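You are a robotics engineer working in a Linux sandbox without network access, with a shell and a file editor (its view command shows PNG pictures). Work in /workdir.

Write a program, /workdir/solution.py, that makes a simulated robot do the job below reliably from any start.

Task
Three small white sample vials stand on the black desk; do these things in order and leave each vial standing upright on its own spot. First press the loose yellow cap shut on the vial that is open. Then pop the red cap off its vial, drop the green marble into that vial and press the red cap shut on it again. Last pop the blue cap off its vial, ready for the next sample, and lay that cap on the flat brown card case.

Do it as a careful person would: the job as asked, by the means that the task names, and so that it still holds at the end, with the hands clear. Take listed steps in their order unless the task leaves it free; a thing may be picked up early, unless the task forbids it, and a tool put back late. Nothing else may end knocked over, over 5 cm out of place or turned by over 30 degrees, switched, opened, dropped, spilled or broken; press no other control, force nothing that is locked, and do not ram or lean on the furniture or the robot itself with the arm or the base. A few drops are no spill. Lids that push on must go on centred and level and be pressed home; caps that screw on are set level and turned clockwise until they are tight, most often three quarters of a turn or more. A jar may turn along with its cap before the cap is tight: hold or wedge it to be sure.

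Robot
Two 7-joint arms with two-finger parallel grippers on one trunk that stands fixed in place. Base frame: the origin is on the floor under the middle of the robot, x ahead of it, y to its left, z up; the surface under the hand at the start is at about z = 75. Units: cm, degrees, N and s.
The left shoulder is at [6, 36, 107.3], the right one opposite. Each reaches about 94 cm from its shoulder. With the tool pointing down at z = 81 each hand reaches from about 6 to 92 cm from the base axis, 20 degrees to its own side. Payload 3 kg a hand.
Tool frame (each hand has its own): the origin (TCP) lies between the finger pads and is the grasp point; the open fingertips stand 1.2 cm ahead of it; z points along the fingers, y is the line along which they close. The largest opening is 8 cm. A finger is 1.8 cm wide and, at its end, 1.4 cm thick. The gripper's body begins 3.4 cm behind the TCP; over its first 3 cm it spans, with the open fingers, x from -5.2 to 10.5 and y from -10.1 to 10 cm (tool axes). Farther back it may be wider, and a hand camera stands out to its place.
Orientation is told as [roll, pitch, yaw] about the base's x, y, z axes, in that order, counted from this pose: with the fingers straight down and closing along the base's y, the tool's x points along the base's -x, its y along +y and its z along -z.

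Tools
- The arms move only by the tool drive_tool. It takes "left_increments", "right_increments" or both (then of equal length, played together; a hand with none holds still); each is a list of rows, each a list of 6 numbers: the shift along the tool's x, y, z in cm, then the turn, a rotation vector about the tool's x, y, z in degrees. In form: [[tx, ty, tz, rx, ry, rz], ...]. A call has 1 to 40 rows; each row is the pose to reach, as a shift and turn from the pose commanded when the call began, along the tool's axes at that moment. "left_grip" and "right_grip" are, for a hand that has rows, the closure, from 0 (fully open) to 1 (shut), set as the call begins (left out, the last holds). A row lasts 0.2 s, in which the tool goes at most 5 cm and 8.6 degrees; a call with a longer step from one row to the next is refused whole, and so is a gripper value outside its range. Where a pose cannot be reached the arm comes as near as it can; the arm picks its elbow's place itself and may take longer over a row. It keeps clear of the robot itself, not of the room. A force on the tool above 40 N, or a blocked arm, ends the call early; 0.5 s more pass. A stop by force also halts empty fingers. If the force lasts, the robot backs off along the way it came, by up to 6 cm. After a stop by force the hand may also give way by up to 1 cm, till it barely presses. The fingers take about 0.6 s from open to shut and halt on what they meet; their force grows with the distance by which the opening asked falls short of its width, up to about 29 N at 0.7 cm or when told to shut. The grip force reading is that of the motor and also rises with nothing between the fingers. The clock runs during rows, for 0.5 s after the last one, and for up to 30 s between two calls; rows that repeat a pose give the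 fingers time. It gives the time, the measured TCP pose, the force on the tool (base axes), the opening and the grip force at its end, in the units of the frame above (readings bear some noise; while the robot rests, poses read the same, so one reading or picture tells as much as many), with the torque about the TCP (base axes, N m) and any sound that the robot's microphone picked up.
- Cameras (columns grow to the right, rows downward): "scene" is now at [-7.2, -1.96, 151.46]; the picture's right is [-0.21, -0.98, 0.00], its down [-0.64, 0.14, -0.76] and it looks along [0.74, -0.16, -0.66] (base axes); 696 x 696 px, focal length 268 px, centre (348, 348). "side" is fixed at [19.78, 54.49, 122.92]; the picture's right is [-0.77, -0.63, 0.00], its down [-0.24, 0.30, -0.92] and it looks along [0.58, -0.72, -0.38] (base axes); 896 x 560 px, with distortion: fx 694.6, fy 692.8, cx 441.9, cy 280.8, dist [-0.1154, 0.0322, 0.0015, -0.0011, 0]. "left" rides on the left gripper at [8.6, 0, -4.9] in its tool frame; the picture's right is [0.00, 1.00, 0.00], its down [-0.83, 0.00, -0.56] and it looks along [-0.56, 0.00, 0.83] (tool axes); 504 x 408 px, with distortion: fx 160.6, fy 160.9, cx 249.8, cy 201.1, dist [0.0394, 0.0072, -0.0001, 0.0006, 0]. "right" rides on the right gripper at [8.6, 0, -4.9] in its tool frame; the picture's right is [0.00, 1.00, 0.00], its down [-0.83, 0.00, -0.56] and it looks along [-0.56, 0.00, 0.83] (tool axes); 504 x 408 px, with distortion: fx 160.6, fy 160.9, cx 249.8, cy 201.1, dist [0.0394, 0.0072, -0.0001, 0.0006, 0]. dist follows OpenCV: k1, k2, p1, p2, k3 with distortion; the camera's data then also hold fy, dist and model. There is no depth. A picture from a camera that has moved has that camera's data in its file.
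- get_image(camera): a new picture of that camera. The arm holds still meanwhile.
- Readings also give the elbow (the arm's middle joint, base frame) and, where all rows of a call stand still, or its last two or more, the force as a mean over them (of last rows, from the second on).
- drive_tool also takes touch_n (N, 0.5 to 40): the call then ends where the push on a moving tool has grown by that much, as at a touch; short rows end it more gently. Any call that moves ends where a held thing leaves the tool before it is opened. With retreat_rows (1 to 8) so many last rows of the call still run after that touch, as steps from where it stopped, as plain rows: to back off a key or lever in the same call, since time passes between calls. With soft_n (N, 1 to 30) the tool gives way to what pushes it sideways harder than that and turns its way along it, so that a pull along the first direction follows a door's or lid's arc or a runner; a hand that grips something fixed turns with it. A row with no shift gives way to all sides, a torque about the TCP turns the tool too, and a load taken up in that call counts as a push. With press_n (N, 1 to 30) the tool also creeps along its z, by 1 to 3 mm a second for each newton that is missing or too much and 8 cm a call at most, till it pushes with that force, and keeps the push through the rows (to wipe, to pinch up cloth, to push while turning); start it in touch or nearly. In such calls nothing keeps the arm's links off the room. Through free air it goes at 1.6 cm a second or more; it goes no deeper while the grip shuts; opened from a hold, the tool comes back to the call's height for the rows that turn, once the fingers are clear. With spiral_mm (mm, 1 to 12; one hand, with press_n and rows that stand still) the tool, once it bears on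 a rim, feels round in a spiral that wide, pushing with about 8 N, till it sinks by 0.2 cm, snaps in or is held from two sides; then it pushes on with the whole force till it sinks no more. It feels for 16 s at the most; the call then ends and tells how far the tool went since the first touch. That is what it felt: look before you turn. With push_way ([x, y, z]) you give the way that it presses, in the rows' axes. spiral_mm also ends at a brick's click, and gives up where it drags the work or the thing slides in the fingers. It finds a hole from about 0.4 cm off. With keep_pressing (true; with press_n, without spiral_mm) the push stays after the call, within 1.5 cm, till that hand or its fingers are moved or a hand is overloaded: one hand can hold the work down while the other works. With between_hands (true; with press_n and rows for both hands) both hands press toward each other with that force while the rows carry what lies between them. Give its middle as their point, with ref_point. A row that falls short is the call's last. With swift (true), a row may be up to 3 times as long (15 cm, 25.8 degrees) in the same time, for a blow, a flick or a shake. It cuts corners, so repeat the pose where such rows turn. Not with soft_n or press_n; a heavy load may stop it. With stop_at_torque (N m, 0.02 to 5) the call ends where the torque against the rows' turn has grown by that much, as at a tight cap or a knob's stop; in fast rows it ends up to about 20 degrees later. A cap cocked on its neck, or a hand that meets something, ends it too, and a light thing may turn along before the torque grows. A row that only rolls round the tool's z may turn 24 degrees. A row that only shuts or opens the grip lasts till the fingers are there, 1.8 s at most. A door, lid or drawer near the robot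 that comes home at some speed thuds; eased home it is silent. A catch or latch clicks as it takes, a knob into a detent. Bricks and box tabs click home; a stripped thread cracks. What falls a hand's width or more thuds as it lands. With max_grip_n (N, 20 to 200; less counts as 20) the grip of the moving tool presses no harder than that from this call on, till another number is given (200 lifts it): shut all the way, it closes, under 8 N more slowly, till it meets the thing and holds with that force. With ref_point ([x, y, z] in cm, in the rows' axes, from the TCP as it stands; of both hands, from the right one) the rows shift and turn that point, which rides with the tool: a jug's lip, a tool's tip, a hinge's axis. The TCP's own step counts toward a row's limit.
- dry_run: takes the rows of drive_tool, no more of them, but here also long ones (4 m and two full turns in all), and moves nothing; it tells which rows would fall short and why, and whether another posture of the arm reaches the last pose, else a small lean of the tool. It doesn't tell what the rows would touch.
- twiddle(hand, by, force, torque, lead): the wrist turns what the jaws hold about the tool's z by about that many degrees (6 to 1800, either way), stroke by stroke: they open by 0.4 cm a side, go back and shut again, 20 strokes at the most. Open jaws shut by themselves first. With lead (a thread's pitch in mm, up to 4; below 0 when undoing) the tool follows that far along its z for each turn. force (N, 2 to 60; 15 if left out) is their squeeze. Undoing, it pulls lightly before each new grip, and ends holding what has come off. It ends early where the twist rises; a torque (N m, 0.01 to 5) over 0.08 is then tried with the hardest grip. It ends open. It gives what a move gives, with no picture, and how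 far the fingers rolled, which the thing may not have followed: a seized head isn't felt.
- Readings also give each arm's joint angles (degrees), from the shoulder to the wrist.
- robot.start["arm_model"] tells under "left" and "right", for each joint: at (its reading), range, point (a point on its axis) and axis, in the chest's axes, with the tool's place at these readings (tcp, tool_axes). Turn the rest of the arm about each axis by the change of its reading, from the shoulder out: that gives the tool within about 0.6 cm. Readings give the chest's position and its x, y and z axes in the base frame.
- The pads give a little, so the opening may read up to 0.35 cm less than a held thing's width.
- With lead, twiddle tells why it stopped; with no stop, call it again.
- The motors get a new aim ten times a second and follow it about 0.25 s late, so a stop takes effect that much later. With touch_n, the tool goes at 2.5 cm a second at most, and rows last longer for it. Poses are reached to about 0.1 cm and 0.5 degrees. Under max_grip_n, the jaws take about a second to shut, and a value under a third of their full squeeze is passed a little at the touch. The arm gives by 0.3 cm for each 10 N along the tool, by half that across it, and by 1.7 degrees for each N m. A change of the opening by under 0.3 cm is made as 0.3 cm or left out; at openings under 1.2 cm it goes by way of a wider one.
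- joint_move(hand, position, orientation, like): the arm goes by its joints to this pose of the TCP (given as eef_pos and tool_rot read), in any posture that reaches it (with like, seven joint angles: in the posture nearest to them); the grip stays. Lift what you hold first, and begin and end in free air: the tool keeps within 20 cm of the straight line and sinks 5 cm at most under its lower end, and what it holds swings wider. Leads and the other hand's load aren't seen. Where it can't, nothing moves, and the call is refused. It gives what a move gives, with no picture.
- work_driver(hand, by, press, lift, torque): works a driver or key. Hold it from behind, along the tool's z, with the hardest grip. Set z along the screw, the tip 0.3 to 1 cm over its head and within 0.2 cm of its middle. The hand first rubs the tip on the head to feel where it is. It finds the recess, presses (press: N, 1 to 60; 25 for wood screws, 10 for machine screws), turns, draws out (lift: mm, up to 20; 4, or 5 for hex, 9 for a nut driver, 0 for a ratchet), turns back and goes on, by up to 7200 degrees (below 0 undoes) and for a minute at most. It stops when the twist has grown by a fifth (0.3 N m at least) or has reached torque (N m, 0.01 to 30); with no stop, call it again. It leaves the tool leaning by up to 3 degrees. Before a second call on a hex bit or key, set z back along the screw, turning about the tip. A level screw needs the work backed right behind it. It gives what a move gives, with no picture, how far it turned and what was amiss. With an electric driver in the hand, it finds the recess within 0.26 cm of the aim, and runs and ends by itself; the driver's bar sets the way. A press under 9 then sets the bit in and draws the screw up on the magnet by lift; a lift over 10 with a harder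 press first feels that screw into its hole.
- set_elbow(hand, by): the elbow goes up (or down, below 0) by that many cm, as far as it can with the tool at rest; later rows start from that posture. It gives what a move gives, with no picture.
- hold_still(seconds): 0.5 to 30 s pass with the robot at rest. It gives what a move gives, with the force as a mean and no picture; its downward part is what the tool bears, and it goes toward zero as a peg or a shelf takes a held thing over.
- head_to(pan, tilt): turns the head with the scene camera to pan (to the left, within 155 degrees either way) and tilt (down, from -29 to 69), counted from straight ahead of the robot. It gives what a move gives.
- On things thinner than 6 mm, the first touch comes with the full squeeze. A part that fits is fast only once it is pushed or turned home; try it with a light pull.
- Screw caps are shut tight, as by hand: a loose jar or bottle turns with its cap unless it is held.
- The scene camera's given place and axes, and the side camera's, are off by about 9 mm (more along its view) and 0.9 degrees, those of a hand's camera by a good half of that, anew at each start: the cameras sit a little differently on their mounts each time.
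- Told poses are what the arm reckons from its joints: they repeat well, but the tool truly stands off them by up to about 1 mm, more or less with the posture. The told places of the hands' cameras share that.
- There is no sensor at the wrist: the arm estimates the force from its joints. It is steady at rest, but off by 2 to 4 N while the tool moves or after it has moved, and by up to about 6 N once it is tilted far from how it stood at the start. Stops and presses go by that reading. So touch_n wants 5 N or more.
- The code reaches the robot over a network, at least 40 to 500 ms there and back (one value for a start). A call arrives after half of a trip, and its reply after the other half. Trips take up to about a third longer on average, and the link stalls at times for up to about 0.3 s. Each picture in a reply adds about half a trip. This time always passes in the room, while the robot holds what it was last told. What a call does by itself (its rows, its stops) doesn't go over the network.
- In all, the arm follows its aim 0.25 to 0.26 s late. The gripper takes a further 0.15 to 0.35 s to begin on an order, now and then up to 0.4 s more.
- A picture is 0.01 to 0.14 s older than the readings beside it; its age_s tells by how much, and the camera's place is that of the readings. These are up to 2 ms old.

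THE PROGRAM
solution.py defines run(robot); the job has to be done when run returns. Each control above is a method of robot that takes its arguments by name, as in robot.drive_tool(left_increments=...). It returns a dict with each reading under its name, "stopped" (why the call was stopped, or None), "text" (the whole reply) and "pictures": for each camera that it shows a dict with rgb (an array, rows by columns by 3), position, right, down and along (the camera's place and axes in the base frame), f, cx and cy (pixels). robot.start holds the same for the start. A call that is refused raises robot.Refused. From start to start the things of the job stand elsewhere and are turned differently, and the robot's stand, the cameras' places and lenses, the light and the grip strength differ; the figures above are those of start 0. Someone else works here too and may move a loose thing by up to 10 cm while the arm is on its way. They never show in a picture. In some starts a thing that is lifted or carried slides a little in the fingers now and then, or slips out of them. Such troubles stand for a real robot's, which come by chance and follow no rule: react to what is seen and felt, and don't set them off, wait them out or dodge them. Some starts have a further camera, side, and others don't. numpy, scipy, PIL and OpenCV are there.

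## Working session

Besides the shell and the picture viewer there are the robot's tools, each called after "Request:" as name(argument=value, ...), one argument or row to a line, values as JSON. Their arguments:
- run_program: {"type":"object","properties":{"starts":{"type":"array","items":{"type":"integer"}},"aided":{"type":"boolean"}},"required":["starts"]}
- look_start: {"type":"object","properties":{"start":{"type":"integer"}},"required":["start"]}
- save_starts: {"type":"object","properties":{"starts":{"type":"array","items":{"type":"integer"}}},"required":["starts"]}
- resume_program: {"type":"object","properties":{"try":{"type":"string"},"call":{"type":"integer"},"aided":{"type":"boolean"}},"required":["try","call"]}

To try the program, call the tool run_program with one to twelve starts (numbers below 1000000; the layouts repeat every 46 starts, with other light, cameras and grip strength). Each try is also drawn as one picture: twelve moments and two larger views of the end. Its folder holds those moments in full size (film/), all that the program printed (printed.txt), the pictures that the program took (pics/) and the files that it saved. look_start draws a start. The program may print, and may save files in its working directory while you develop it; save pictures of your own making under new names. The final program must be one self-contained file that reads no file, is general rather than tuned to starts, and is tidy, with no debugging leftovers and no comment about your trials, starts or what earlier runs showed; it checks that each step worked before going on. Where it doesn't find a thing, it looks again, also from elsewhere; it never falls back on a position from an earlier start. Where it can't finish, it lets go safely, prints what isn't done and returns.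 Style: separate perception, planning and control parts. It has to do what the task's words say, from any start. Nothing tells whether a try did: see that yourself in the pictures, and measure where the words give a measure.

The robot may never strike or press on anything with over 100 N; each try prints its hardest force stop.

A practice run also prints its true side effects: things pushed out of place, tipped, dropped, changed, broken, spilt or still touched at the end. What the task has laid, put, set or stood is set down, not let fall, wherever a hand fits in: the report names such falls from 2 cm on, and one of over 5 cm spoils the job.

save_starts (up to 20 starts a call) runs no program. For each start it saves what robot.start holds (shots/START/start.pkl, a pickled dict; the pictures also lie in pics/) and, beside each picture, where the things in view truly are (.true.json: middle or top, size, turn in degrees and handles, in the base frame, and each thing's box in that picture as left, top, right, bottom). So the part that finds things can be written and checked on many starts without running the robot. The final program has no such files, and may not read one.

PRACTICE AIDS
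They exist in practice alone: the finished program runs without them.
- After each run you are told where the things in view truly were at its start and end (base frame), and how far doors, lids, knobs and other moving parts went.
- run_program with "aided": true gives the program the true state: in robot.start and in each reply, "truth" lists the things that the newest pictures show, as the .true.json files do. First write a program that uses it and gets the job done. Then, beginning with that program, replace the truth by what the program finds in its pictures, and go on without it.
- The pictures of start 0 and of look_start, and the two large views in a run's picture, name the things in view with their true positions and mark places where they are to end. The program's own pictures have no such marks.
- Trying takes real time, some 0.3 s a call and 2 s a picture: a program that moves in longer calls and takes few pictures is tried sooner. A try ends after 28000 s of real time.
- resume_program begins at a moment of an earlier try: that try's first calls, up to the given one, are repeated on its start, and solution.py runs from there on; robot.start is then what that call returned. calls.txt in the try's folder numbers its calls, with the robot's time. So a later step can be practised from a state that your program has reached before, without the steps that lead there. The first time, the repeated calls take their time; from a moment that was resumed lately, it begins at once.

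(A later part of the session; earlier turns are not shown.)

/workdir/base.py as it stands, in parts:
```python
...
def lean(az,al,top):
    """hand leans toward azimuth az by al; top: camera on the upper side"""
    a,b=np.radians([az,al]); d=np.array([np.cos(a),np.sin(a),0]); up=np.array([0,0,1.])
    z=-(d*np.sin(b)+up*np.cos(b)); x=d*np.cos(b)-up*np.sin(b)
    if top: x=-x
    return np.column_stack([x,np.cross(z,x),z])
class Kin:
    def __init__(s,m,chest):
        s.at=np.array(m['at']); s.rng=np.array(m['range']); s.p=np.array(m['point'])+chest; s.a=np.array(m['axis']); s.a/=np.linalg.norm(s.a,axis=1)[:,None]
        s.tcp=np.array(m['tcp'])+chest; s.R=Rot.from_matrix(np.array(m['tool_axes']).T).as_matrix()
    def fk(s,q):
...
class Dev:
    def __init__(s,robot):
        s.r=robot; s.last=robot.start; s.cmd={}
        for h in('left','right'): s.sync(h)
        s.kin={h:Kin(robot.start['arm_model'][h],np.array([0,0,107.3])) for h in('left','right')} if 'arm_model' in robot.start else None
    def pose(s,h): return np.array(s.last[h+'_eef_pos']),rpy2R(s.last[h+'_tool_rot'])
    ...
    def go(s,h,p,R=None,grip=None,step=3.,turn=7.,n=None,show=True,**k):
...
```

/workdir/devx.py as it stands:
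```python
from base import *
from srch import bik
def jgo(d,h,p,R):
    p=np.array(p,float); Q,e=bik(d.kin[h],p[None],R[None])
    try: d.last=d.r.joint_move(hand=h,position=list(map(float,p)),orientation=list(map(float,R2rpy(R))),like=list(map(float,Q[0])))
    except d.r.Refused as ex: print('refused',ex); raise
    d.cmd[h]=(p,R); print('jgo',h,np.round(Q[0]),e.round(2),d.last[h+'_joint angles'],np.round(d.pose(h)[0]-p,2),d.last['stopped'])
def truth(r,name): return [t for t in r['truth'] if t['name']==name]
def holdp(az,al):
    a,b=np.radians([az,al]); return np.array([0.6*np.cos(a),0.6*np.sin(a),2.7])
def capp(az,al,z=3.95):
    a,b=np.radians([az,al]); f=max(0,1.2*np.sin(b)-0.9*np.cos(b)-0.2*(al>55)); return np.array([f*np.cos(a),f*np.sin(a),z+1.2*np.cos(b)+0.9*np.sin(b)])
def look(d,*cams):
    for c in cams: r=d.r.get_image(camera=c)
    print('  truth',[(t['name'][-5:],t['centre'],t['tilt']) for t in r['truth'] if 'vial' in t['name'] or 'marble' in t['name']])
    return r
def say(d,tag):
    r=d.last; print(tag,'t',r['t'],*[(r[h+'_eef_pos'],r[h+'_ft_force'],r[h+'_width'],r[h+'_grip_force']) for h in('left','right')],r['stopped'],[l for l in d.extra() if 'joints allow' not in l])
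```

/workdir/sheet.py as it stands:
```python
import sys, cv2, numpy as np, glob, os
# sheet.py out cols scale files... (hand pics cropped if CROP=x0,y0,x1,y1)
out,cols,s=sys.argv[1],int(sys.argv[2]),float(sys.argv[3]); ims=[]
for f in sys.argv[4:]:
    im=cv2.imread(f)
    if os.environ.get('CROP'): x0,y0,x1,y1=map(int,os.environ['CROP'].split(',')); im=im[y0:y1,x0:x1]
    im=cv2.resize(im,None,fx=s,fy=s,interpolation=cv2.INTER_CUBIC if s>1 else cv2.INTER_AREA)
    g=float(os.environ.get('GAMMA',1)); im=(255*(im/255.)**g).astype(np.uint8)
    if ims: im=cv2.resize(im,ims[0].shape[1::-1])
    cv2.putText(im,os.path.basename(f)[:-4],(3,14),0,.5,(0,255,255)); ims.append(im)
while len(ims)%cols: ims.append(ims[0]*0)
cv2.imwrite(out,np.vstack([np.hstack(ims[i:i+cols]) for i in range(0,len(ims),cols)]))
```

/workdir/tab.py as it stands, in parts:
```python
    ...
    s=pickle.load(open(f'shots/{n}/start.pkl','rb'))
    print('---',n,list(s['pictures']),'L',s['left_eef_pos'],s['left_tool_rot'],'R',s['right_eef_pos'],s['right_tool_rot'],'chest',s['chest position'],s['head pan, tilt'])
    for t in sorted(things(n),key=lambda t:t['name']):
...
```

Request:
resume_program(
  try="runs/007_start0",
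  call=28,
  aided=true,
)

```text
start 0: the program ran to its end; ended at 48 s after 12 calls; force stops 0; side effects: sample/cap is still touched; picture: runs/009_start0/film.png
truly, at the start (base frame, cm): sample vial middle [66.5, -8.5, 77.0], turned -135.0 degrees; sample vial middle [75.0, 9.9, 77.0], turned -135.0 degrees; marble middle [89.2, 16.4, 75.8], turned 146.0 degrees; sample top [75.0, 9.9, 75.4], turned -135.0 degrees; sample vial middle [67.5, 1.8, 77.0], turned -135.0 degrees; card case middle [86.1, -0.8, 75.6], turned -106.0 degrees; tablet wake button middle [49.2, -34.4, 94.9], slid to -0.0 (shut 0.0, open 0.3); tablet middle [50.1, -26.8, 85.1], turned -121.0 degrees; sample vial lid middle [75.0, 9.9, 79.5], turned -135.0 degrees; sample vial lid middle [67.5, 1.8, 79.5], turned -135.0 degrees; monitor middle [88.7, -21.6, 98.2], turned -137.0 degrees; skate helmet middle [89.4, 40.0, 81.7], turned -135.0 degrees; monitor power button middle [78.0, -23.4, 76.5], slid to -0.0 (shut 0.0, open 0.3); sample vial lid middle [75.0, -8.5, 75.4], turned -135.0 degrees
truly, at the end (base frame, cm): sample vial middle [66.5, -8.5, 77.0], turned -135.0 degrees; sample vial middle [75.4, 10.0, 77.0], turned -135.0 degrees; marble middle [89.2, 16.4, 75.8], turned 146.0 degrees; sample top [75.4, 10.0, 75.4], turned -135.0 degrees; sample vial middle [67.5, 1.8, 77.0], turned -135.0 degrees; card case middle [86.1, -0.8, 75.6], turned -106.0 degrees; sample vial lid middle [75.4, 10.0, 79.5], turned -135.0 degrees; sample vial lid middle [67.5, 1.8, 79.5], turned -135.0 degrees; sample vial lid middle [75.0, -8.5, 75.4], turned -135.0 degrees; skate helmet middle [89.4, 40.0, 81.7], turned -135.0 degrees; monitor power button middle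 [78.0, -23.4, 76.5], slid to -0.0 (shut 0.0, open 0.3); computer backup button middle [110.2, 8.4, 92.2], slid to -0.0 (shut 0.0, open 0.3); monitor middle [88.7, -21.6, 98.2], turned -137.0 degrees; monitor video lead middle [105.6, -16.2, 78.4]; computer power button middle [115.1, 19.0, 92.3], slid to -0.0 (shut 0.0, open 0.3); robot figure middle [82.7, 44.6, 54.7], turned -65.0 degrees
truly, parts that move: tablet wake button slides from 0 (shut) to 3 (open) mm: -0 at the start, -0 to -0 on the way, -0 at the end; monitor power button slides from 0 (shut) to 3 (open) mm: -0 at the start, -0 to -0 on the way, -0 at the end; computer backup button slides from 0 (shut) to 3 (open) mm: -0 at the start, -0 to -0 on the way, -0 at the end; computer power button slides from 0 (shut) to 3 (open) mm: -0 at the start, -0 to -0 on the way, -0 at the end
off 0.25 [([75.0, 9.9, 77.0], 0), ([75.0, 9.9, 80.2], 0)]
   0.1 [-0.  -0.1  0.2] [0.7, -3.6, 0.1] 2.42 None []
   -0.3 [ 0.  -0.   0.1] [-0.5, -3.7, 5.4] 2.42 None []
   -0.6 [ 0.1 -0.   0.1] [0.2, -3.0, 10.1] 2.42 None []
   -0.9 [0.1 0.  0.1] [-1.3, -3.7, 14.5] 2.42 None []
   -1.2 [0.1 0.  0. ] [-2.4, -3.5, 18.4] 2.42 None ['heard: snap']
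[([75.4, 10.0, 77.0], 0), ([75.4, 10.0, 79.5], 1)]
```

```bash
cd /workdir
mkdir -p src; cat > src/p0_head.py <<'E'
"""Sample vials: shut the yellow cap, put the marble under the red one, lay the blue one on the card case.

The file has five parts: the robot's body (kinematics and shape), perception, planning, control
and the job itself. Units are cm, degrees and N; places are in the base frame unless said otherwise.
"""
import itertools
from collections import namedtuple

import cv2
import numpy as np
from scipy.optimize import least_squares
from scipy.spatial import ConvexHull
from scipy.spatial.transform import Rotation

HANDS = ("left", "right")
UP = np.array([0.0, 0.0, 1.0])

DESK_HEIGHT = 75.0
VIAL_RADIUS, VIAL_HEIGHT = 1.2, 4.0
CAP_RADIUS, CAP_HEIGHT = 1.3, 0.9
MARBLE_RADIUS = 0.8
CARD_SIZE = np.array([6.5, 9.0, 1.2])


class Setback(Exception):
    """A step did not go as planned; it may work when tried afresh."""


E
cat > src/p1_body.py <<'E'
# ======================================================================================
# The robot's body
# ======================================================================================

Pose = namedtuple("Pose", "position rotation")
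Box = namedtuple("Box", "centre half axes")

TOOL_DOWN = np.diag([-1.0, 1.0, -1.0])
CORNERS = np.array(list(itertools.product((-1, 1), repeat=3)))


def other(hand):
    return HANDS[1 - HANDS.index(hand)]


def turn(vector):
    """Rotation matrix of a rotation vector in degrees."""
    return Rotation.from_rotvec(vector, degrees=True).as_matrix()


def heading(azimuth):
    """Level unit vector(s) at an azimuth."""
    angle = np.radians(azimuth)
    return np.stack([np.cos(angle), np.sin(angle), np.zeros_like(angle)], axis=-1)


def shifted(pose, shift):
    return Pose(pose.position + shift, pose.rotation)


def between(start, end, step, twist):
    """Poses on the straight way from start (left out) to end, at most step cm and twist degrees apart."""
    shift = end.position - start.position
    spin = Rotation.from_matrix(start.rotation.T @ end.rotation).as_rotvec(degrees=True)
    count = int(np.ceil(max(np.linalg.norm(shift) / step, np.linalg.norm(spin) / twist, 1)))
    return [Pose(start.position + part * shift, start.rotation @ turn(part * spin))
            for part in np.arange(1, count + 1) / count]


def along(poses, step, twist):
    """Closely spaced poses through a list of corners, without the first."""
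    return [pose for a, b in zip(poses, poses[1:]) for pose in between(a, b, step, twist)]


def box(centre, half, pitch=0.0):
    return Box(np.array(centre, float), np.array(half, float), turn([0, pitch, 0]))


PALM = [
    box((0, 0, -4.3), (1.85, 10.1, 0.9)),
    box((0, 0, -6.1), (2.2, 10.1, 0.9)),
    box((0, 0, -8.0), (2.6, 10.1, 1.0)),
    box((0, 0, -10.1), (3.1, 10.1, 1.1)),
    box((-4.0, 0, -6.7), (1.2, 2.2, 1.9)),        # housing on the back of the hand
    box((9.5, 0, -7.2), (1.3, 1.4, 1.35), -34),   # camera
    box((5.4, 0, -8.7), (3.3, 0.6, 0.6), -22),    # camera stalk
    box((0, 0, -14.0), (4.4, 4.4, 3.0)),          # last link of the arm
    box((0, 0, -13.2), (3.0, 9.5, 2.2)),
]


def shanks(opening):
    return [box((0, side * (opening / 2 + 1.55), -2.1), (1.05, 1.05, 1.3)) for side in (-1, 1)]


def pads(opening):
    return [box((0, side * (opening / 2 + 0.7), 0.25), (0.88, 0.7, 0.9)) for side in (-1, 1)]


def hand_boxes(opening):
    """The shape of a hand in its tool frame."""
    return PALM + shanks(opening) + pads(opening)


def tip_drop(lean):
    """How far the fingertips' lowest point lies under the TCP when the hand leans."""
    angle = np.radians(lean)
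    return 1.2 * np.cos(angle) + 0.9 * np.sin(angle) - 0.08 * np.sin(2 * angle)


def box_corners(boxes):
    return np.vstack([(CORNERS * part.half) @ part.axes.T + part.centre for part in boxes])


def box_edges(boxes, spacing=1.0):
    """Points along the edges of the boxes."""
    points = []
    for part in boxes:
        ticks = [np.linspace(-half, half, int(2 * half / spacing) + 2) for half in part.half]
        grid = np.stack(np.meshgrid(*ticks), axis=-1).reshape(-1, 3)
        on_edge = np.isclose(np.abs(grid), part.half).sum(axis=1) >= 2
        points.append(grid[on_edge] @ part.axes.T + part.centre)
    return np.vstack(points)


def box_distance(boxes, points):
    """Signed distance of each point from the nearest box."""
    nearest = np.inf
    for part in boxes:
        outside = np.abs((points - part.centre) @ part.axes) - part.half
        distance = np.linalg.norm(np.maximum(outside, 0), axis=-1) + np.minimum(outside.max(axis=-1), 0)
        nearest = np.minimum(nearest, distance)
    return nearest


class Arm:
    """Kinematics of one arm. All methods take a batch of postures or poses."""

    LINK_RADII = np.array([5.2, 5.0, 3.5, 4.5, 6.2, 6.2, 6.5, 4.8, 4.6, 4.8])
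    REACHING = np.array([0.0, 30.0, 0.0, 90.0, 0.0, 60.0, 0.0])
    LEVER = 20.0

    def __init__(self, start, hand):
        model, chest = start["arm_model"][hand], np.array(start["chest position"])
        self.zero = np.array(model["at"])
        self.low, self.high = np.array(model["range"]).T
        self.points = np.array(model["point"]) + chest
        self.axes = np.array(model["axis"])
        self.axes /= np.linalg.norm(self.axes, axis=1, keepdims=True)
        self.tool = Pose(np.array(model["tcp"]) + chest,
                         Rotation.from_matrix(np.array(model["tool_axes"]).T).as_matrix())
        self.shoulder = self.points[0]
        self.span = np.linalg.norm(np.diff(self.points[[0, 3, 4]], axis=0), axis=1).sum()
        self.inward = -np.sign(self.shoulder[1])

    def forward(self, joints):
        """The tool's poses, and a point and the direction of every joint axis."""
        rotation = np.tile(np.eye(3), (len(joints), 1, 1))
        offset = np.zeros((len(joints), 3))
        points, axes = [], []
        for point, axis, angle in zip(self.points, self.axes, np.radians(joints - self.zero).T):
            points.append(rotation @ point + offset)
            axes.append(rotation @ axis)
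            skew = np.cross(np.eye(3), axis)
            rotation = rotation @ (np.eye(3) + np.multiply.outer(np.sin(angle), skew)
                                   + np.multiply.outer(1 - np.cos(angle), skew @ skew))
            offset = points[-1] - rotation @ point
        tool = Pose(rotation @ self.tool.position + offset, rotation @ self.tool.rotation)
        return tool, np.stack(points, axis=1), np.stack(axes, axis=1)

    def pose(self, joints):
        """The tool's pose for a single posture."""
        tool = self.forward(joints[None])[0]
        return Pose(tool.position[0], tool.rotation[0])

    def refine(self, poses, joints, steps, free_roll=False):
        """Inverse kinematics from the given postures, with the elbow kept up: joints and what they miss by."""
        low, high = self.low + 3, self.high - 3
        if free_roll:
            low[6], high[6] = -np.inf, np.inf
        for step in range(steps + 1):
            tool, points, axes = self.forward(joints)
            twist = Rotation.from_matrix(poses.rotation @ tool.rotation.transpose(0, 2, 1)).as_rotvec()
            error = np.hstack([poses.position - tool.position, self.LEVER * twist])
            miss = np.linalg.norm(error, axis=1)
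            if step == steps:
                return joints, miss
            effect = np.concatenate([np.cross(axes, tool.position[:, None] - points), self.LEVER * axes], axis=2)
            drift = np.zeros_like(joints)
            if step < steps / 2:
                drift[:, 2] = -0.3 * np.radians(joints[:, 2])
            system = effect.transpose(0, 2, 1) @ effect + (0.1 + 2 * miss)[:, None, None] * np.eye(6)
            wanted = error - np.einsum("nji,nj->ni", effect, drift)
            change = np.degrees(drift + (effect @ np.linalg.solve(system, wanted[..., None]))[..., 0])
            change *= 20 / np.maximum(20, np.abs(change).max(axis=1, keepdims=True))
            joints = np.clip(joints + change, low, high)

    def solve(self, poses):
        """Natural postures for the poses, and what they miss by."""
        joints = np.tile(self.REACHING, (len(poses.position), 1))
        joints = self.refine(poses, joints, 24, free_roll=True)[0]
        middle = (self.low[6] + self.high[6]) / 2
        joints[:, 6] = (joints[:, 6] - middle + 180) % 360 - 180 + middle
        return self.refine(poses, joints, 24)

    def links(self, joints):
        """Centres of the balls (LINK_RADII) that cover the forearm and the wrist."""
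        tool, points, axes = self.forward(joints)
        elbow, wrist, fingers = points[:, 3], points[:, 4], tool.rotation[:, :, 2]
        forearm = axes[:, 4] * np.sign(np.sum(axes[:, 4] * (wrist - elbow), axis=1, keepdims=True))
        side = axes[:, 5] * self.inward
        knuckle = tool.position + fingers * np.sum((wrist - tool.position) * fingers, axis=1, keepdims=True)
        return np.stack([wrist, wrist + 8 * side, wrist - 9 * forearm + 9 * side, wrist - 16 * forearm + 5 * side,
                         wrist - 22 * forearm, wrist - 30 * forearm, elbow,
                         knuckle, knuckle - 4 * fingers, (wrist + knuckle) / 2], axis=1)

    def slack(self, joints):
        """What is left of the arm's stretch (cm) and of its joints' ranges (degrees)."""
        wrist = self.forward(joints)[1][:, 4]
        return (self.span - np.linalg.norm(wrist - self.shoulder, axis=1),
                np.minimum(joints - self.low, self.high - joints).min(axis=1))


E
cat > t_body.py <<'E'
import pickle,time
exec(open('src/p0_head.py').read()+open('src/p1_body.py').read())
from base import lean
np.set_printoptions(suppress=True,precision=2,linewidth=200)
s=pickle.load(open('shots/0/start.pkl','rb'))
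a=Arm(s,'left'); print(a.span)
P=[];R=[]
for p,l in (([75,10.5,77.7],(90,58,1)),([84,4,77],(135,45,1)),([84,4,77],(135,60,1)),([91,11.4,76.6],(164,45,1)),([90.7,9.2,76.6],(162,47,1)),([91.0,9.1,76.6],(162,47,1)),([66,-8,80],(140,0,0)),([66,-8,80],(140,30,1))):
    P.append(p);R.append(lean(*l))
q,e=a.solve(Pose(np.array(P,float),np.array(R))); print(np.c_[q,e,a.slack(q)[0]])
t=time.time(); a.solve(Pose(np.array(P*100,float),np.array(R*100))); print(time.time()-t)
E
python3 t_body.py
cat > solution.py <<'E'
import sys; sys.path.insert(0,'/workdir')
from devx import *
def run(robot):
    d=Dev(robot)
    m=np.array([t for t in robot.start['truth'] if t['name']=='marble'][0]['centre'])
    S=np.array([6,36,107.3]); az=np.degrees(np.arctan2(*(S-m)[1::-1])); b=(S-m)*[1,1,0]; b/=np.linalg.norm(b)
    R=lean(az,47,1); p=m+0.45*b; p[2]=76.55
    print(np.linalg.norm(p-S))
    d.go('right',[44,-30,108],show=False)
    jgo(d,'left',p+15*b+[0,0,20],R)
    d.go('left',p+b*2+[0,0,8],grip=0.55); look(d,'left')
    d.go('left',p+[0,0,2.5],step=1); look(d,'left')
    d.go('left',p,step=0.5,touch_n=8); d.go('left',p,n=3); look(d,'left')
    d.go('left',p,grip=1,n=5); look(d,'left')
    d.go('left',p+[0,0,2],step=1); look(d,'left')
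    V=np.array([t for t in robot.start['truth'] if t['name']=='sample vial' and t['centre'][1]<-8][0]['centre']); V[2]=79
    d.go('left',p+3*b+[0,0,6.5],step=1)
    d.go('left',V+p-m+[0,0,0.8+2]); look(d,'left')
    d.go('left',V+p-m+[0,0,0.8+0.15],step=1); look(d,'left')
    d.go('left',V+p-m+[0,0,0.8+0.15],grip=0.65,n=5); 
    d.go('left',V+p-m+[0,0,3]+2.5*b,step=1); look(d,'left')
E
```

```text
71.93124602087951
[[   9.31   59.18    0.98   78.65   72.75   60.09   49.57    0.      7.18]
 [  23.73   70.47    0.76   60.9    68.42   15.27   96.58    0.      3.14]
 [  22.24   70.7     1.22   59.12  111.18   20.03   54.93    0.      2.82]
 [  21.76   85.68   -9.75   41.63   23.14    8.57 -192.5     0.      0.6 ]
 [  22.44   88.34   -8.9    37.57   22.91    7.81 -193.38    0.      0.32]
 [  21.06   91.18   -7.73   32.24   17.05   10.03 -188.97    0.      0.08]
 [  35.62   55.17    0.9    74.08   -0.95   50.77   -3.27    0.      5.99]
 [  40.32   49.15   -1.57   98.01   26.01    3.17 -206.      0.     13.34]]
0.13401412963867188
```

Request:
run_program(
  starts=[18],
  aided=true,
)

```text
start 18: the program ran to its end; ended at 30 s after 21 calls; force stops 0; side effects: none; picture: runs/010_start18/film.png
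truly, at the start (base frame, cm): sample vial middle [62.9, -12.0, 77.0], turned -135.0 degrees; sample vial middle [71.4, 6.4, 77.0], turned -135.0 degrees; marble middle [91.1, 9.1, 75.8], turned 150.0 degrees; sample top [71.4, 6.4, 75.4], turned -135.0 degrees; sample vial middle [64.0, -1.8, 77.0], turned -135.0 degrees; card case middle [78.8, -7.7, 75.6], turned 180.0 degrees; tablet wake button middle [45.6, -38.0, 94.9], slid to -0.0 (shut 0.0, open 0.3); tablet middle [46.6, -30.3, 85.1], turned -121.0 degrees; sample vial lid middle [64.0, -1.8, 79.5], turned -135.0 degrees; sample vial lid middle [71.4, 6.4, 79.5], turned -135.0 degrees; sample vial lid middle [71.4, -12.0, 75.4], turned -135.0 degrees; monitor middle [85.2, -25.2, 98.2], turned -137.0 degrees; monitor power button middle [74.5, -26.9, 76.5], slid to -0.0 (shut 0.0, open 0.3); skate helmet middle [85.9, 36.4, 81.7], turned -135.0 degrees
truly, at the end (base frame, cm): sample vial middle [63.0, -12.1, 77.0], turned -135.0 degrees; sample vial middle [71.7, 6.2, 77.0], turned -135.0 degrees; marble middle [63.0, -12.1, 76.2], turned 145.0 degrees; sample top [71.7, 6.2, 75.4], turned -135.0 degrees; sample vial middle [64.0, -1.8, 77.0], turned -135.0 degrees; card case middle [78.8, -7.7, 75.6], turned 180.0 degrees; sample vial lid middle [64.0, -1.8, 79.5], turned -135.0 degrees; sample vial lid middle [71.4, -12.0, 75.4], turned -135.0 degrees; tablet wake button middle [45.5, -38.2, 94.9], slid to -0.0 (shut 0.0, open 0.3); sample vial lid middle [71.7, 6.2, 79.5], turned -135.0 degrees; monitor power button middle [74.5, -26.9, 76.5], slid to -0.0 (shut 0.0, open 0.3); tablet middle [46.1, -30.6, 85.1], turned -118.0 degrees; monitor middle [85.2, -25.2, 98.2], turned -137.0 degrees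; monitor video lead middle [102.1, -19.8, 78.4]
truly, parts that move: tablet wake button slides from 0 (shut) to 3 (open) mm: -0 at the start, -0 to -0 on the way, -0 at the end; monitor power button slides from 0 (shut) to 3 (open) mm: -0 at the start, -0 to -0 on the way, -0 at the end; computer backup button slides from 0 (shut) to 3 (open) mm: -0 at the start, -0 to -0 on the way, -0 at the end; computer power button slides from 0 (shut) to 3 (open) mm: -0 at the start, -0 to -0 on the way, -0 at the end
62.9, -12.0, 77.0], 0), (' vial', [71.7, 6.2, 77.0], 0), ('arble', [91.1, 9.0, 75.8], 0), (' vial', [64.0, -1.8, 77.0], 0), ('l lid', [71.7, 6.2, 79.5], 0), ('l lid', [71.4, -12.0, 75.4], 0), ('l lid', [64.0, -1.8, 79.5], 0)]
left go [90.7  9.2 78.5] err [-0.1  0.1 -0.1] 0.3 F [1.2, -1.3, -2.1] w 1.4 34.1 q [14.2, 81.8, 4.7, 46.9, -14.1, 4.4, -171.2] t 18.7 stop None ["left joints allow a turn about the tool's z of: [50.0, -330.0]"]
  truth [(' vial', [62.9, -12.0, 77.0], 0), (' vial', [71.7, 6.2, 77.0], 0), ('arble', [90.9, 9.2, 77.3], 0), (' vial', [64.0, -1.8, 77.0], 0), ('l lid', [71.7, 6.2, 79.5], 0), ('l lid', [64.0, -1.8, 79.5], 0), ('l lid', [71.4, -12.0, 75.4], 0)]
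left go [87.8 10.1 83. ] err [-0.1  0.   0. ] 0.3 F [-0.4, -1.5, -2.5] w 1.4 34.0 q [14.9, 65.7, 1.3, 70.4, -15.9, -3.4, -166.6] t 21.0 stop None ["left joints allow a turn about the tool's z of: [70.0, -350.0]"]
left go [ 62.5 -11.9  82.5] err [ 0.  -0.   0.1] 0.2 F [-0.1, 0.2, -0.4] w 1.4 34.2 q [74.9, 56.8, -36.7, 105.2, 6.3, -13.0, -141.3] t 24.2 stop None ["left joints allow a turn about the tool's z of: [150.0, -330.0]"]
  truth [(' vial', [62.9, -12.0, 77.0], 0), (' vial', [71.7, 6.2, 77.0], 0), ('arble', [62.8, -11.9, 81.4], 0), (' vial', [64.0, -1.8, 77.0], 0), ('l lid', [64.0, -1.8, 79.5], 0), ('l lid', [71.4, -12.0, 75.4], 0), ('l lid', [71.7, 6.2, 79.5], 0)]
left go [ 62.5 -11.9  80.7] err [-0. -0.  0.] 0.3 F [2.4, 0.6, -2.0] w 1.4 34.4 q [74.5, 59.4, -36.3, 103.8, 6.5, -14.0, -140.2] t 25.7 stop None ["left joints allow a turn about the tool's z of: [240.0, -360.0]"]
  truth [(' vial', [62.9, -12.0, 77.0], 0), (' vial', [71.7, 6.2, 77.0], 0), ('arble', [62.7, -11.9, 79.5], 0), (' vial', [64.0, -1.8, 77.0], 0), ('l lid', [64.0, -1.8, 79.5], 0), ('l lid', [71.4, -12.0, 75.4], 0), ('l lid', [71.7, 6.2, 79.5], 0)]
left go [ 62.5 -11.9  80.7] err [-0.  0. -0.] 0.2 F [2.2, 0.8, -2.3] w 2.8 0.1 q [74.5, 59.4, -36.3, 103.9, 6.5, -14.0, -140.2] t 28.1 stop None ["left joints allow a turn about the tool's z of: [240.0, -360.0]"]
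left go [ 60.1 -11.1  82.8] err [-0.  0.  0.] 0.4 F [2.4, -0.4, -3.0] w 2.8 0.0 q [78.7, 54.9, -38.4, 110.8, 6.6, -15.3, -140.1] t 29.6 stop None ["left joints allow a turn about the tool's z of: [170.0, -350.0]"]
  truth [(' vial', [63.0, -12.1, 77.0], 0), (' vial', [71.7, 6.2, 77.0], 0), ('arble', [63.0, -12.1, 76.2], 47), (' vial', [64.0, -1.8, 77.0], 0), ('l lid', [64.0, -1.8, 79.5], 0), ('l lid', [71.4, -12.0, 75.4], 0), ('l lid', [71.7, 6.2, 79.5], 0)]
```

```bash
cd /workdir; ls; wc -l src/*; cat src/p0_head.py
```

```text
__pycache__
base.py
crop.py
devx.py
geo.py
ov.py
pics
runs
sheet.py
shots
solution.py
src
srch.py
srch2.py
start0
t_body.py
tab.py
v
  28 src/p0_head.py
 193 src/p1_body.py
 221 total
"""Sample vials: shut the yellow cap, put the marble under the red one, lay the blue one on the card case.

The file has five parts: the robot's body (kinematics and shape), perception, planning, control
and the job itself. Units are cm, degrees and N; places are in the base frame unless said otherwise.
"""
import itertools
from collections import namedtuple

import cv2
import numpy as np
from scipy.optimize import least_squares
from scipy.spatial import ConvexHull
from scipy.spatial.transform import Rotation

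HANDS = ("left", "right")
UP = np.array([0.0, 0.0, 1.0])

DESK_HEIGHT = 75.0
VIAL_RADIUS, VIAL_HEIGHT = 1.2, 4.0
CAP_RADIUS, CAP_HEIGHT = 1.3, 0.9
MARBLE_RADIUS = 0.8
CARD_SIZE = np.array([6.5, 9.0, 1.2])


class Setback(Exception):
    """A step did not go as planned; it may work when tried afresh."""
```

```bash
cd /workdir; cat src/p1_body.py
```

```text
# ======================================================================================
# The robot's body
# ======================================================================================

Pose = namedtuple("Pose", "position rotation")
Box = namedtuple("Box", "centre half axes")

TOOL_DOWN = np.diag([-1.0, 1.0, -1.0])
CORNERS = np.array(list(itertools.product((-1, 1), repeat=3)))


def other(hand):
    return HANDS[1 - HANDS.index(hand)]


def turn(vector):
    """Rotation matrix of a rotation vector in degrees."""
    return Rotation.from_rotvec(vector, degrees=True).as_matrix()


def heading(azimuth):
    """Level unit vector(s) at an azimuth."""
    angle = np.radians(azimuth)
    return np.stack([np.cos(angle), np.sin(angle), np.zeros_like(angle)], axis=-1)


def shifted(pose, shift):
    return Pose(pose.position + shift, pose.rotation)


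def between(start, end, step, twist):
    """Poses on the straight way from start (left out) to end, at most step cm and twist degrees apart."""
    shift = end.position - start.position
    spin = Rotation.from_matrix(start.rotation.T @ end.rotation).as_rotvec(degrees=True)
    count = int(np.ceil(max(np.linalg.norm(shift) / step, np.linalg.norm(spin) / twist, 1)))
    return [Pose(start.position + part * shift, start.rotation @ turn(part * spin))
            for part in np.arange(1, count + 1) / count]


def along(poses, step, twist):
    """Closely spaced poses through a list of corners, without the first."""
    return [pose for a, b in zip(poses, poses[1:]) for pose in between(a, b, step, twist)]


def box(centre, half, pitch=0.0):
    return Box(np.array(centre, float), np.array(half, float), turn([0, pitch, 0]))


PALM = [
    box((0, 0, -4.3), (1.85, 10.1, 0.9)),
    box((0, 0, -6.1), (2.2, 10.1, 0.9)),
    box((0, 0, -8.0), (2.6, 10.1, 1.0)),
    box((0, 0, -10.1), (3.1, 10.1, 1.1)),
    box((-4.0, 0, -6.7), (1.2, 2.2, 1.9)),        # housing on the back of the hand
    box((9.5, 0, -7.2), (1.3, 1.4, 1.35), -34),   # camera
    box((5.4, 0, -8.7), (3.3, 0.6, 0.6), -22),    # camera stalk
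    box((0, 0, -14.0), (4.4, 4.4, 3.0)),          # last link of the arm
    box((0, 0, -13.2), (3.0, 9.5, 2.2)),
]


def shanks(opening):
    return [box((0, side * (opening / 2 + 1.55), -2.1), (1.05, 1.05, 1.3)) for side in (-1, 1)]


def pads(opening):
    return [box((0, side * (opening / 2 + 0.7), 0.25), (0.88, 0.7, 0.9)) for side in (-1, 1)]


def hand_boxes(opening):
    """The shape of a hand in its tool frame."""
    return PALM + shanks(opening) + pads(opening)


def tip_drop(lean):
    """How far the fingertips' lowest point lies under the TCP when the hand leans."""
    angle = np.radians(lean)
    return 1.2 * np.cos(angle) + 0.9 * np.sin(angle) - 0.08 * np.sin(2 * angle)


def box_corners(boxes):
    return np.vstack([(CORNERS * part.half) @ part.axes.T + part.centre for part in boxes])


def box_edges(boxes, spacing=1.0):
    """Points along the edges of the boxes."""
    points = []
    for part in boxes:
        ticks = [np.linspace(-half, half, int(2 * half / spacing) + 2) for half in part.half]
        grid = np.stack(np.meshgrid(*ticks), axis=-1).reshape(-1, 3)
        on_edge = np.isclose(np.abs(grid), part.half).sum(axis=1) >= 2
        points.append(grid[on_edge] @ part.axes.T + part.centre)
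    return np.vstack(points)


def box_distance(boxes, points):
    """Signed distance of each point from the nearest box."""
    nearest = np.inf
    for part in boxes:
        outside = np.abs((points - part.centre) @ part.axes) - part.half
        distance = np.linalg.norm(np.maximum(outside, 0), axis=-1) + np.minimum(outside.max(axis=-1), 0)
        nearest = np.minimum(nearest, distance)
    return nearest


class Arm:
    """Kinematics of one arm. All methods take a batch of postures or poses."""

    LINK_RADII = np.array([5.2, 5.0, 3.5, 4.5, 6.2, 6.2, 6.5, 4.8, 4.6, 4.8])
    REACHING = np.array([0.0, 30.0, 0.0, 90.0, 0.0, 60.0, 0.0])
    LEVER = 20.0

    def __init__(self, start, hand):
        model, chest = start["arm_model"][hand], np.array(start["chest position"])
        self.zero = np.array(model["at"])
        self.low, self.high = np.array(model["range"]).T
        self.points = np.array(model["point"]) + chest
        self.axes = np.array(model["axis"])
        self.axes /= np.linalg.norm(self.axes, axis=1, keepdims=True)
        self.tool = Pose(np.array(model["tcp"]) + chest,
                         Rotation.from_matrix(np.array(model["tool_axes"]).T).as_matrix())
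        self.shoulder = self.points[0]
        self.span = np.linalg.norm(np.diff(self.points[[0, 3, 4]], axis=0), axis=1).sum()
        self.inward = -np.sign(self.shoulder[1])

    def forward(self, joints):
        """The tool's poses, and a point and the direction of every joint axis."""
        rotation = np.tile(np.eye(3), (len(joints), 1, 1))
        offset = np.zeros((len(joints), 3))
        points, axes = [], []
        for point, axis, angle in zip(self.points, self.axes, np.radians(joints - self.zero).T):
            points.append(rotation @ point + offset)
            axes.append(rotation @ axis)
            skew = np.cross(np.eye(3), axis)
            rotation = rotation @ (np.eye(3) + np.multiply.outer(np.sin(angle), skew)
                                   + np.multiply.outer(1 - np.cos(angle), skew @ skew))
            offset = points[-1] - rotation @ point
        tool = Pose(rotation @ self.tool.position + offset, rotation @ self.tool.rotation)
        return tool, np.stack(points, axis=1), np.stack(axes, axis=1)

    def pose(self, joints):
        """The tool's pose for a single posture."""
        tool = self.forward(joints[None])[0]
        return Pose(tool.position[0], tool.rotation[0])

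    def refine(self, poses, joints, steps, free_roll=False):
        """Inverse kinematics from the given postures, with the elbow kept up: joints and what they miss by."""
        low, high = self.low + 3, self.high - 3
        if free_roll:
            low[6], high[6] = -np.inf, np.inf
        for step in range(steps + 1):
            tool, points, axes = self.forward(joints)
            twist = Rotation.from_matrix(poses.rotation @ tool.rotation.transpose(0, 2, 1)).as_rotvec()
            error = np.hstack([poses.position - tool.position, self.LEVER * twist])
            miss = np.linalg.norm(error, axis=1)
            if step == steps:
                return joints, miss
            effect = np.concatenate([np.cross(axes, tool.position[:, None] - points), self.LEVER * axes], axis=2)
            drift = np.zeros_like(joints)
            if step < steps / 2:
                drift[:, 2] = -0.3 * np.radians(joints[:, 2])
            system = effect.transpose(0, 2, 1) @ effect + (0.1 + 2 * miss)[:, None, None] * np.eye(6)
            wanted = error - np.einsum("nji,nj->ni", effect, drift)
            change = np.degrees(drift + (effect @ np.linalg.solve(system, wanted[..., None]))[..., 0])
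            change *= 20 / np.maximum(20, np.abs(change).max(axis=1, keepdims=True))
            joints = np.clip(joints + change, low, high)

    def solve(self, poses):
        """Natural postures for the poses, and what they miss by."""
        joints = np.tile(self.REACHING, (len(poses.position), 1))
        joints = self.refine(poses, joints, 24, free_roll=True)[0]
        middle = (self.low[6] + self.high[6]) / 2
        joints[:, 6] = (joints[:, 6] - middle + 180) % 360 - 180 + middle
        return self.refine(poses, joints, 24)

    def links(self, joints):
        """Centres of the balls (LINK_RADII) that cover the forearm and the wrist."""
        tool, points, axes = self.forward(joints)
        elbow, wrist, fingers = points[:, 3], points[:, 4], tool.rotation[:, :, 2]
        forearm = axes[:, 4] * np.sign(np.sum(axes[:, 4] * (wrist - elbow), axis=1, keepdims=True))
        side = axes[:, 5] * self.inward
        knuckle = tool.position + fingers * np.sum((wrist - tool.position) * fingers, axis=1, keepdims=True)
        return np.stack([wrist, wrist + 8 * side, wrist - 9 * forearm + 9 * side, wrist - 16 * forearm + 5 * side,
                         wrist - 22 * forearm, wrist - 30 * forearm, elbow,
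                         knuckle, knuckle - 4 * fingers, (wrist + knuckle) / 2], axis=1)

    def slack(self, joints):
        """What is left of the arm's stretch (cm) and of its joints' ranges (degrees)."""
        wrist = self.forward(joints)[1][:, 4]
        return (self.span - np.linalg.norm(wrist - self.shoulder, axis=1),
                np.minimum(joints - self.low, self.high - joints).min(axis=1))
```

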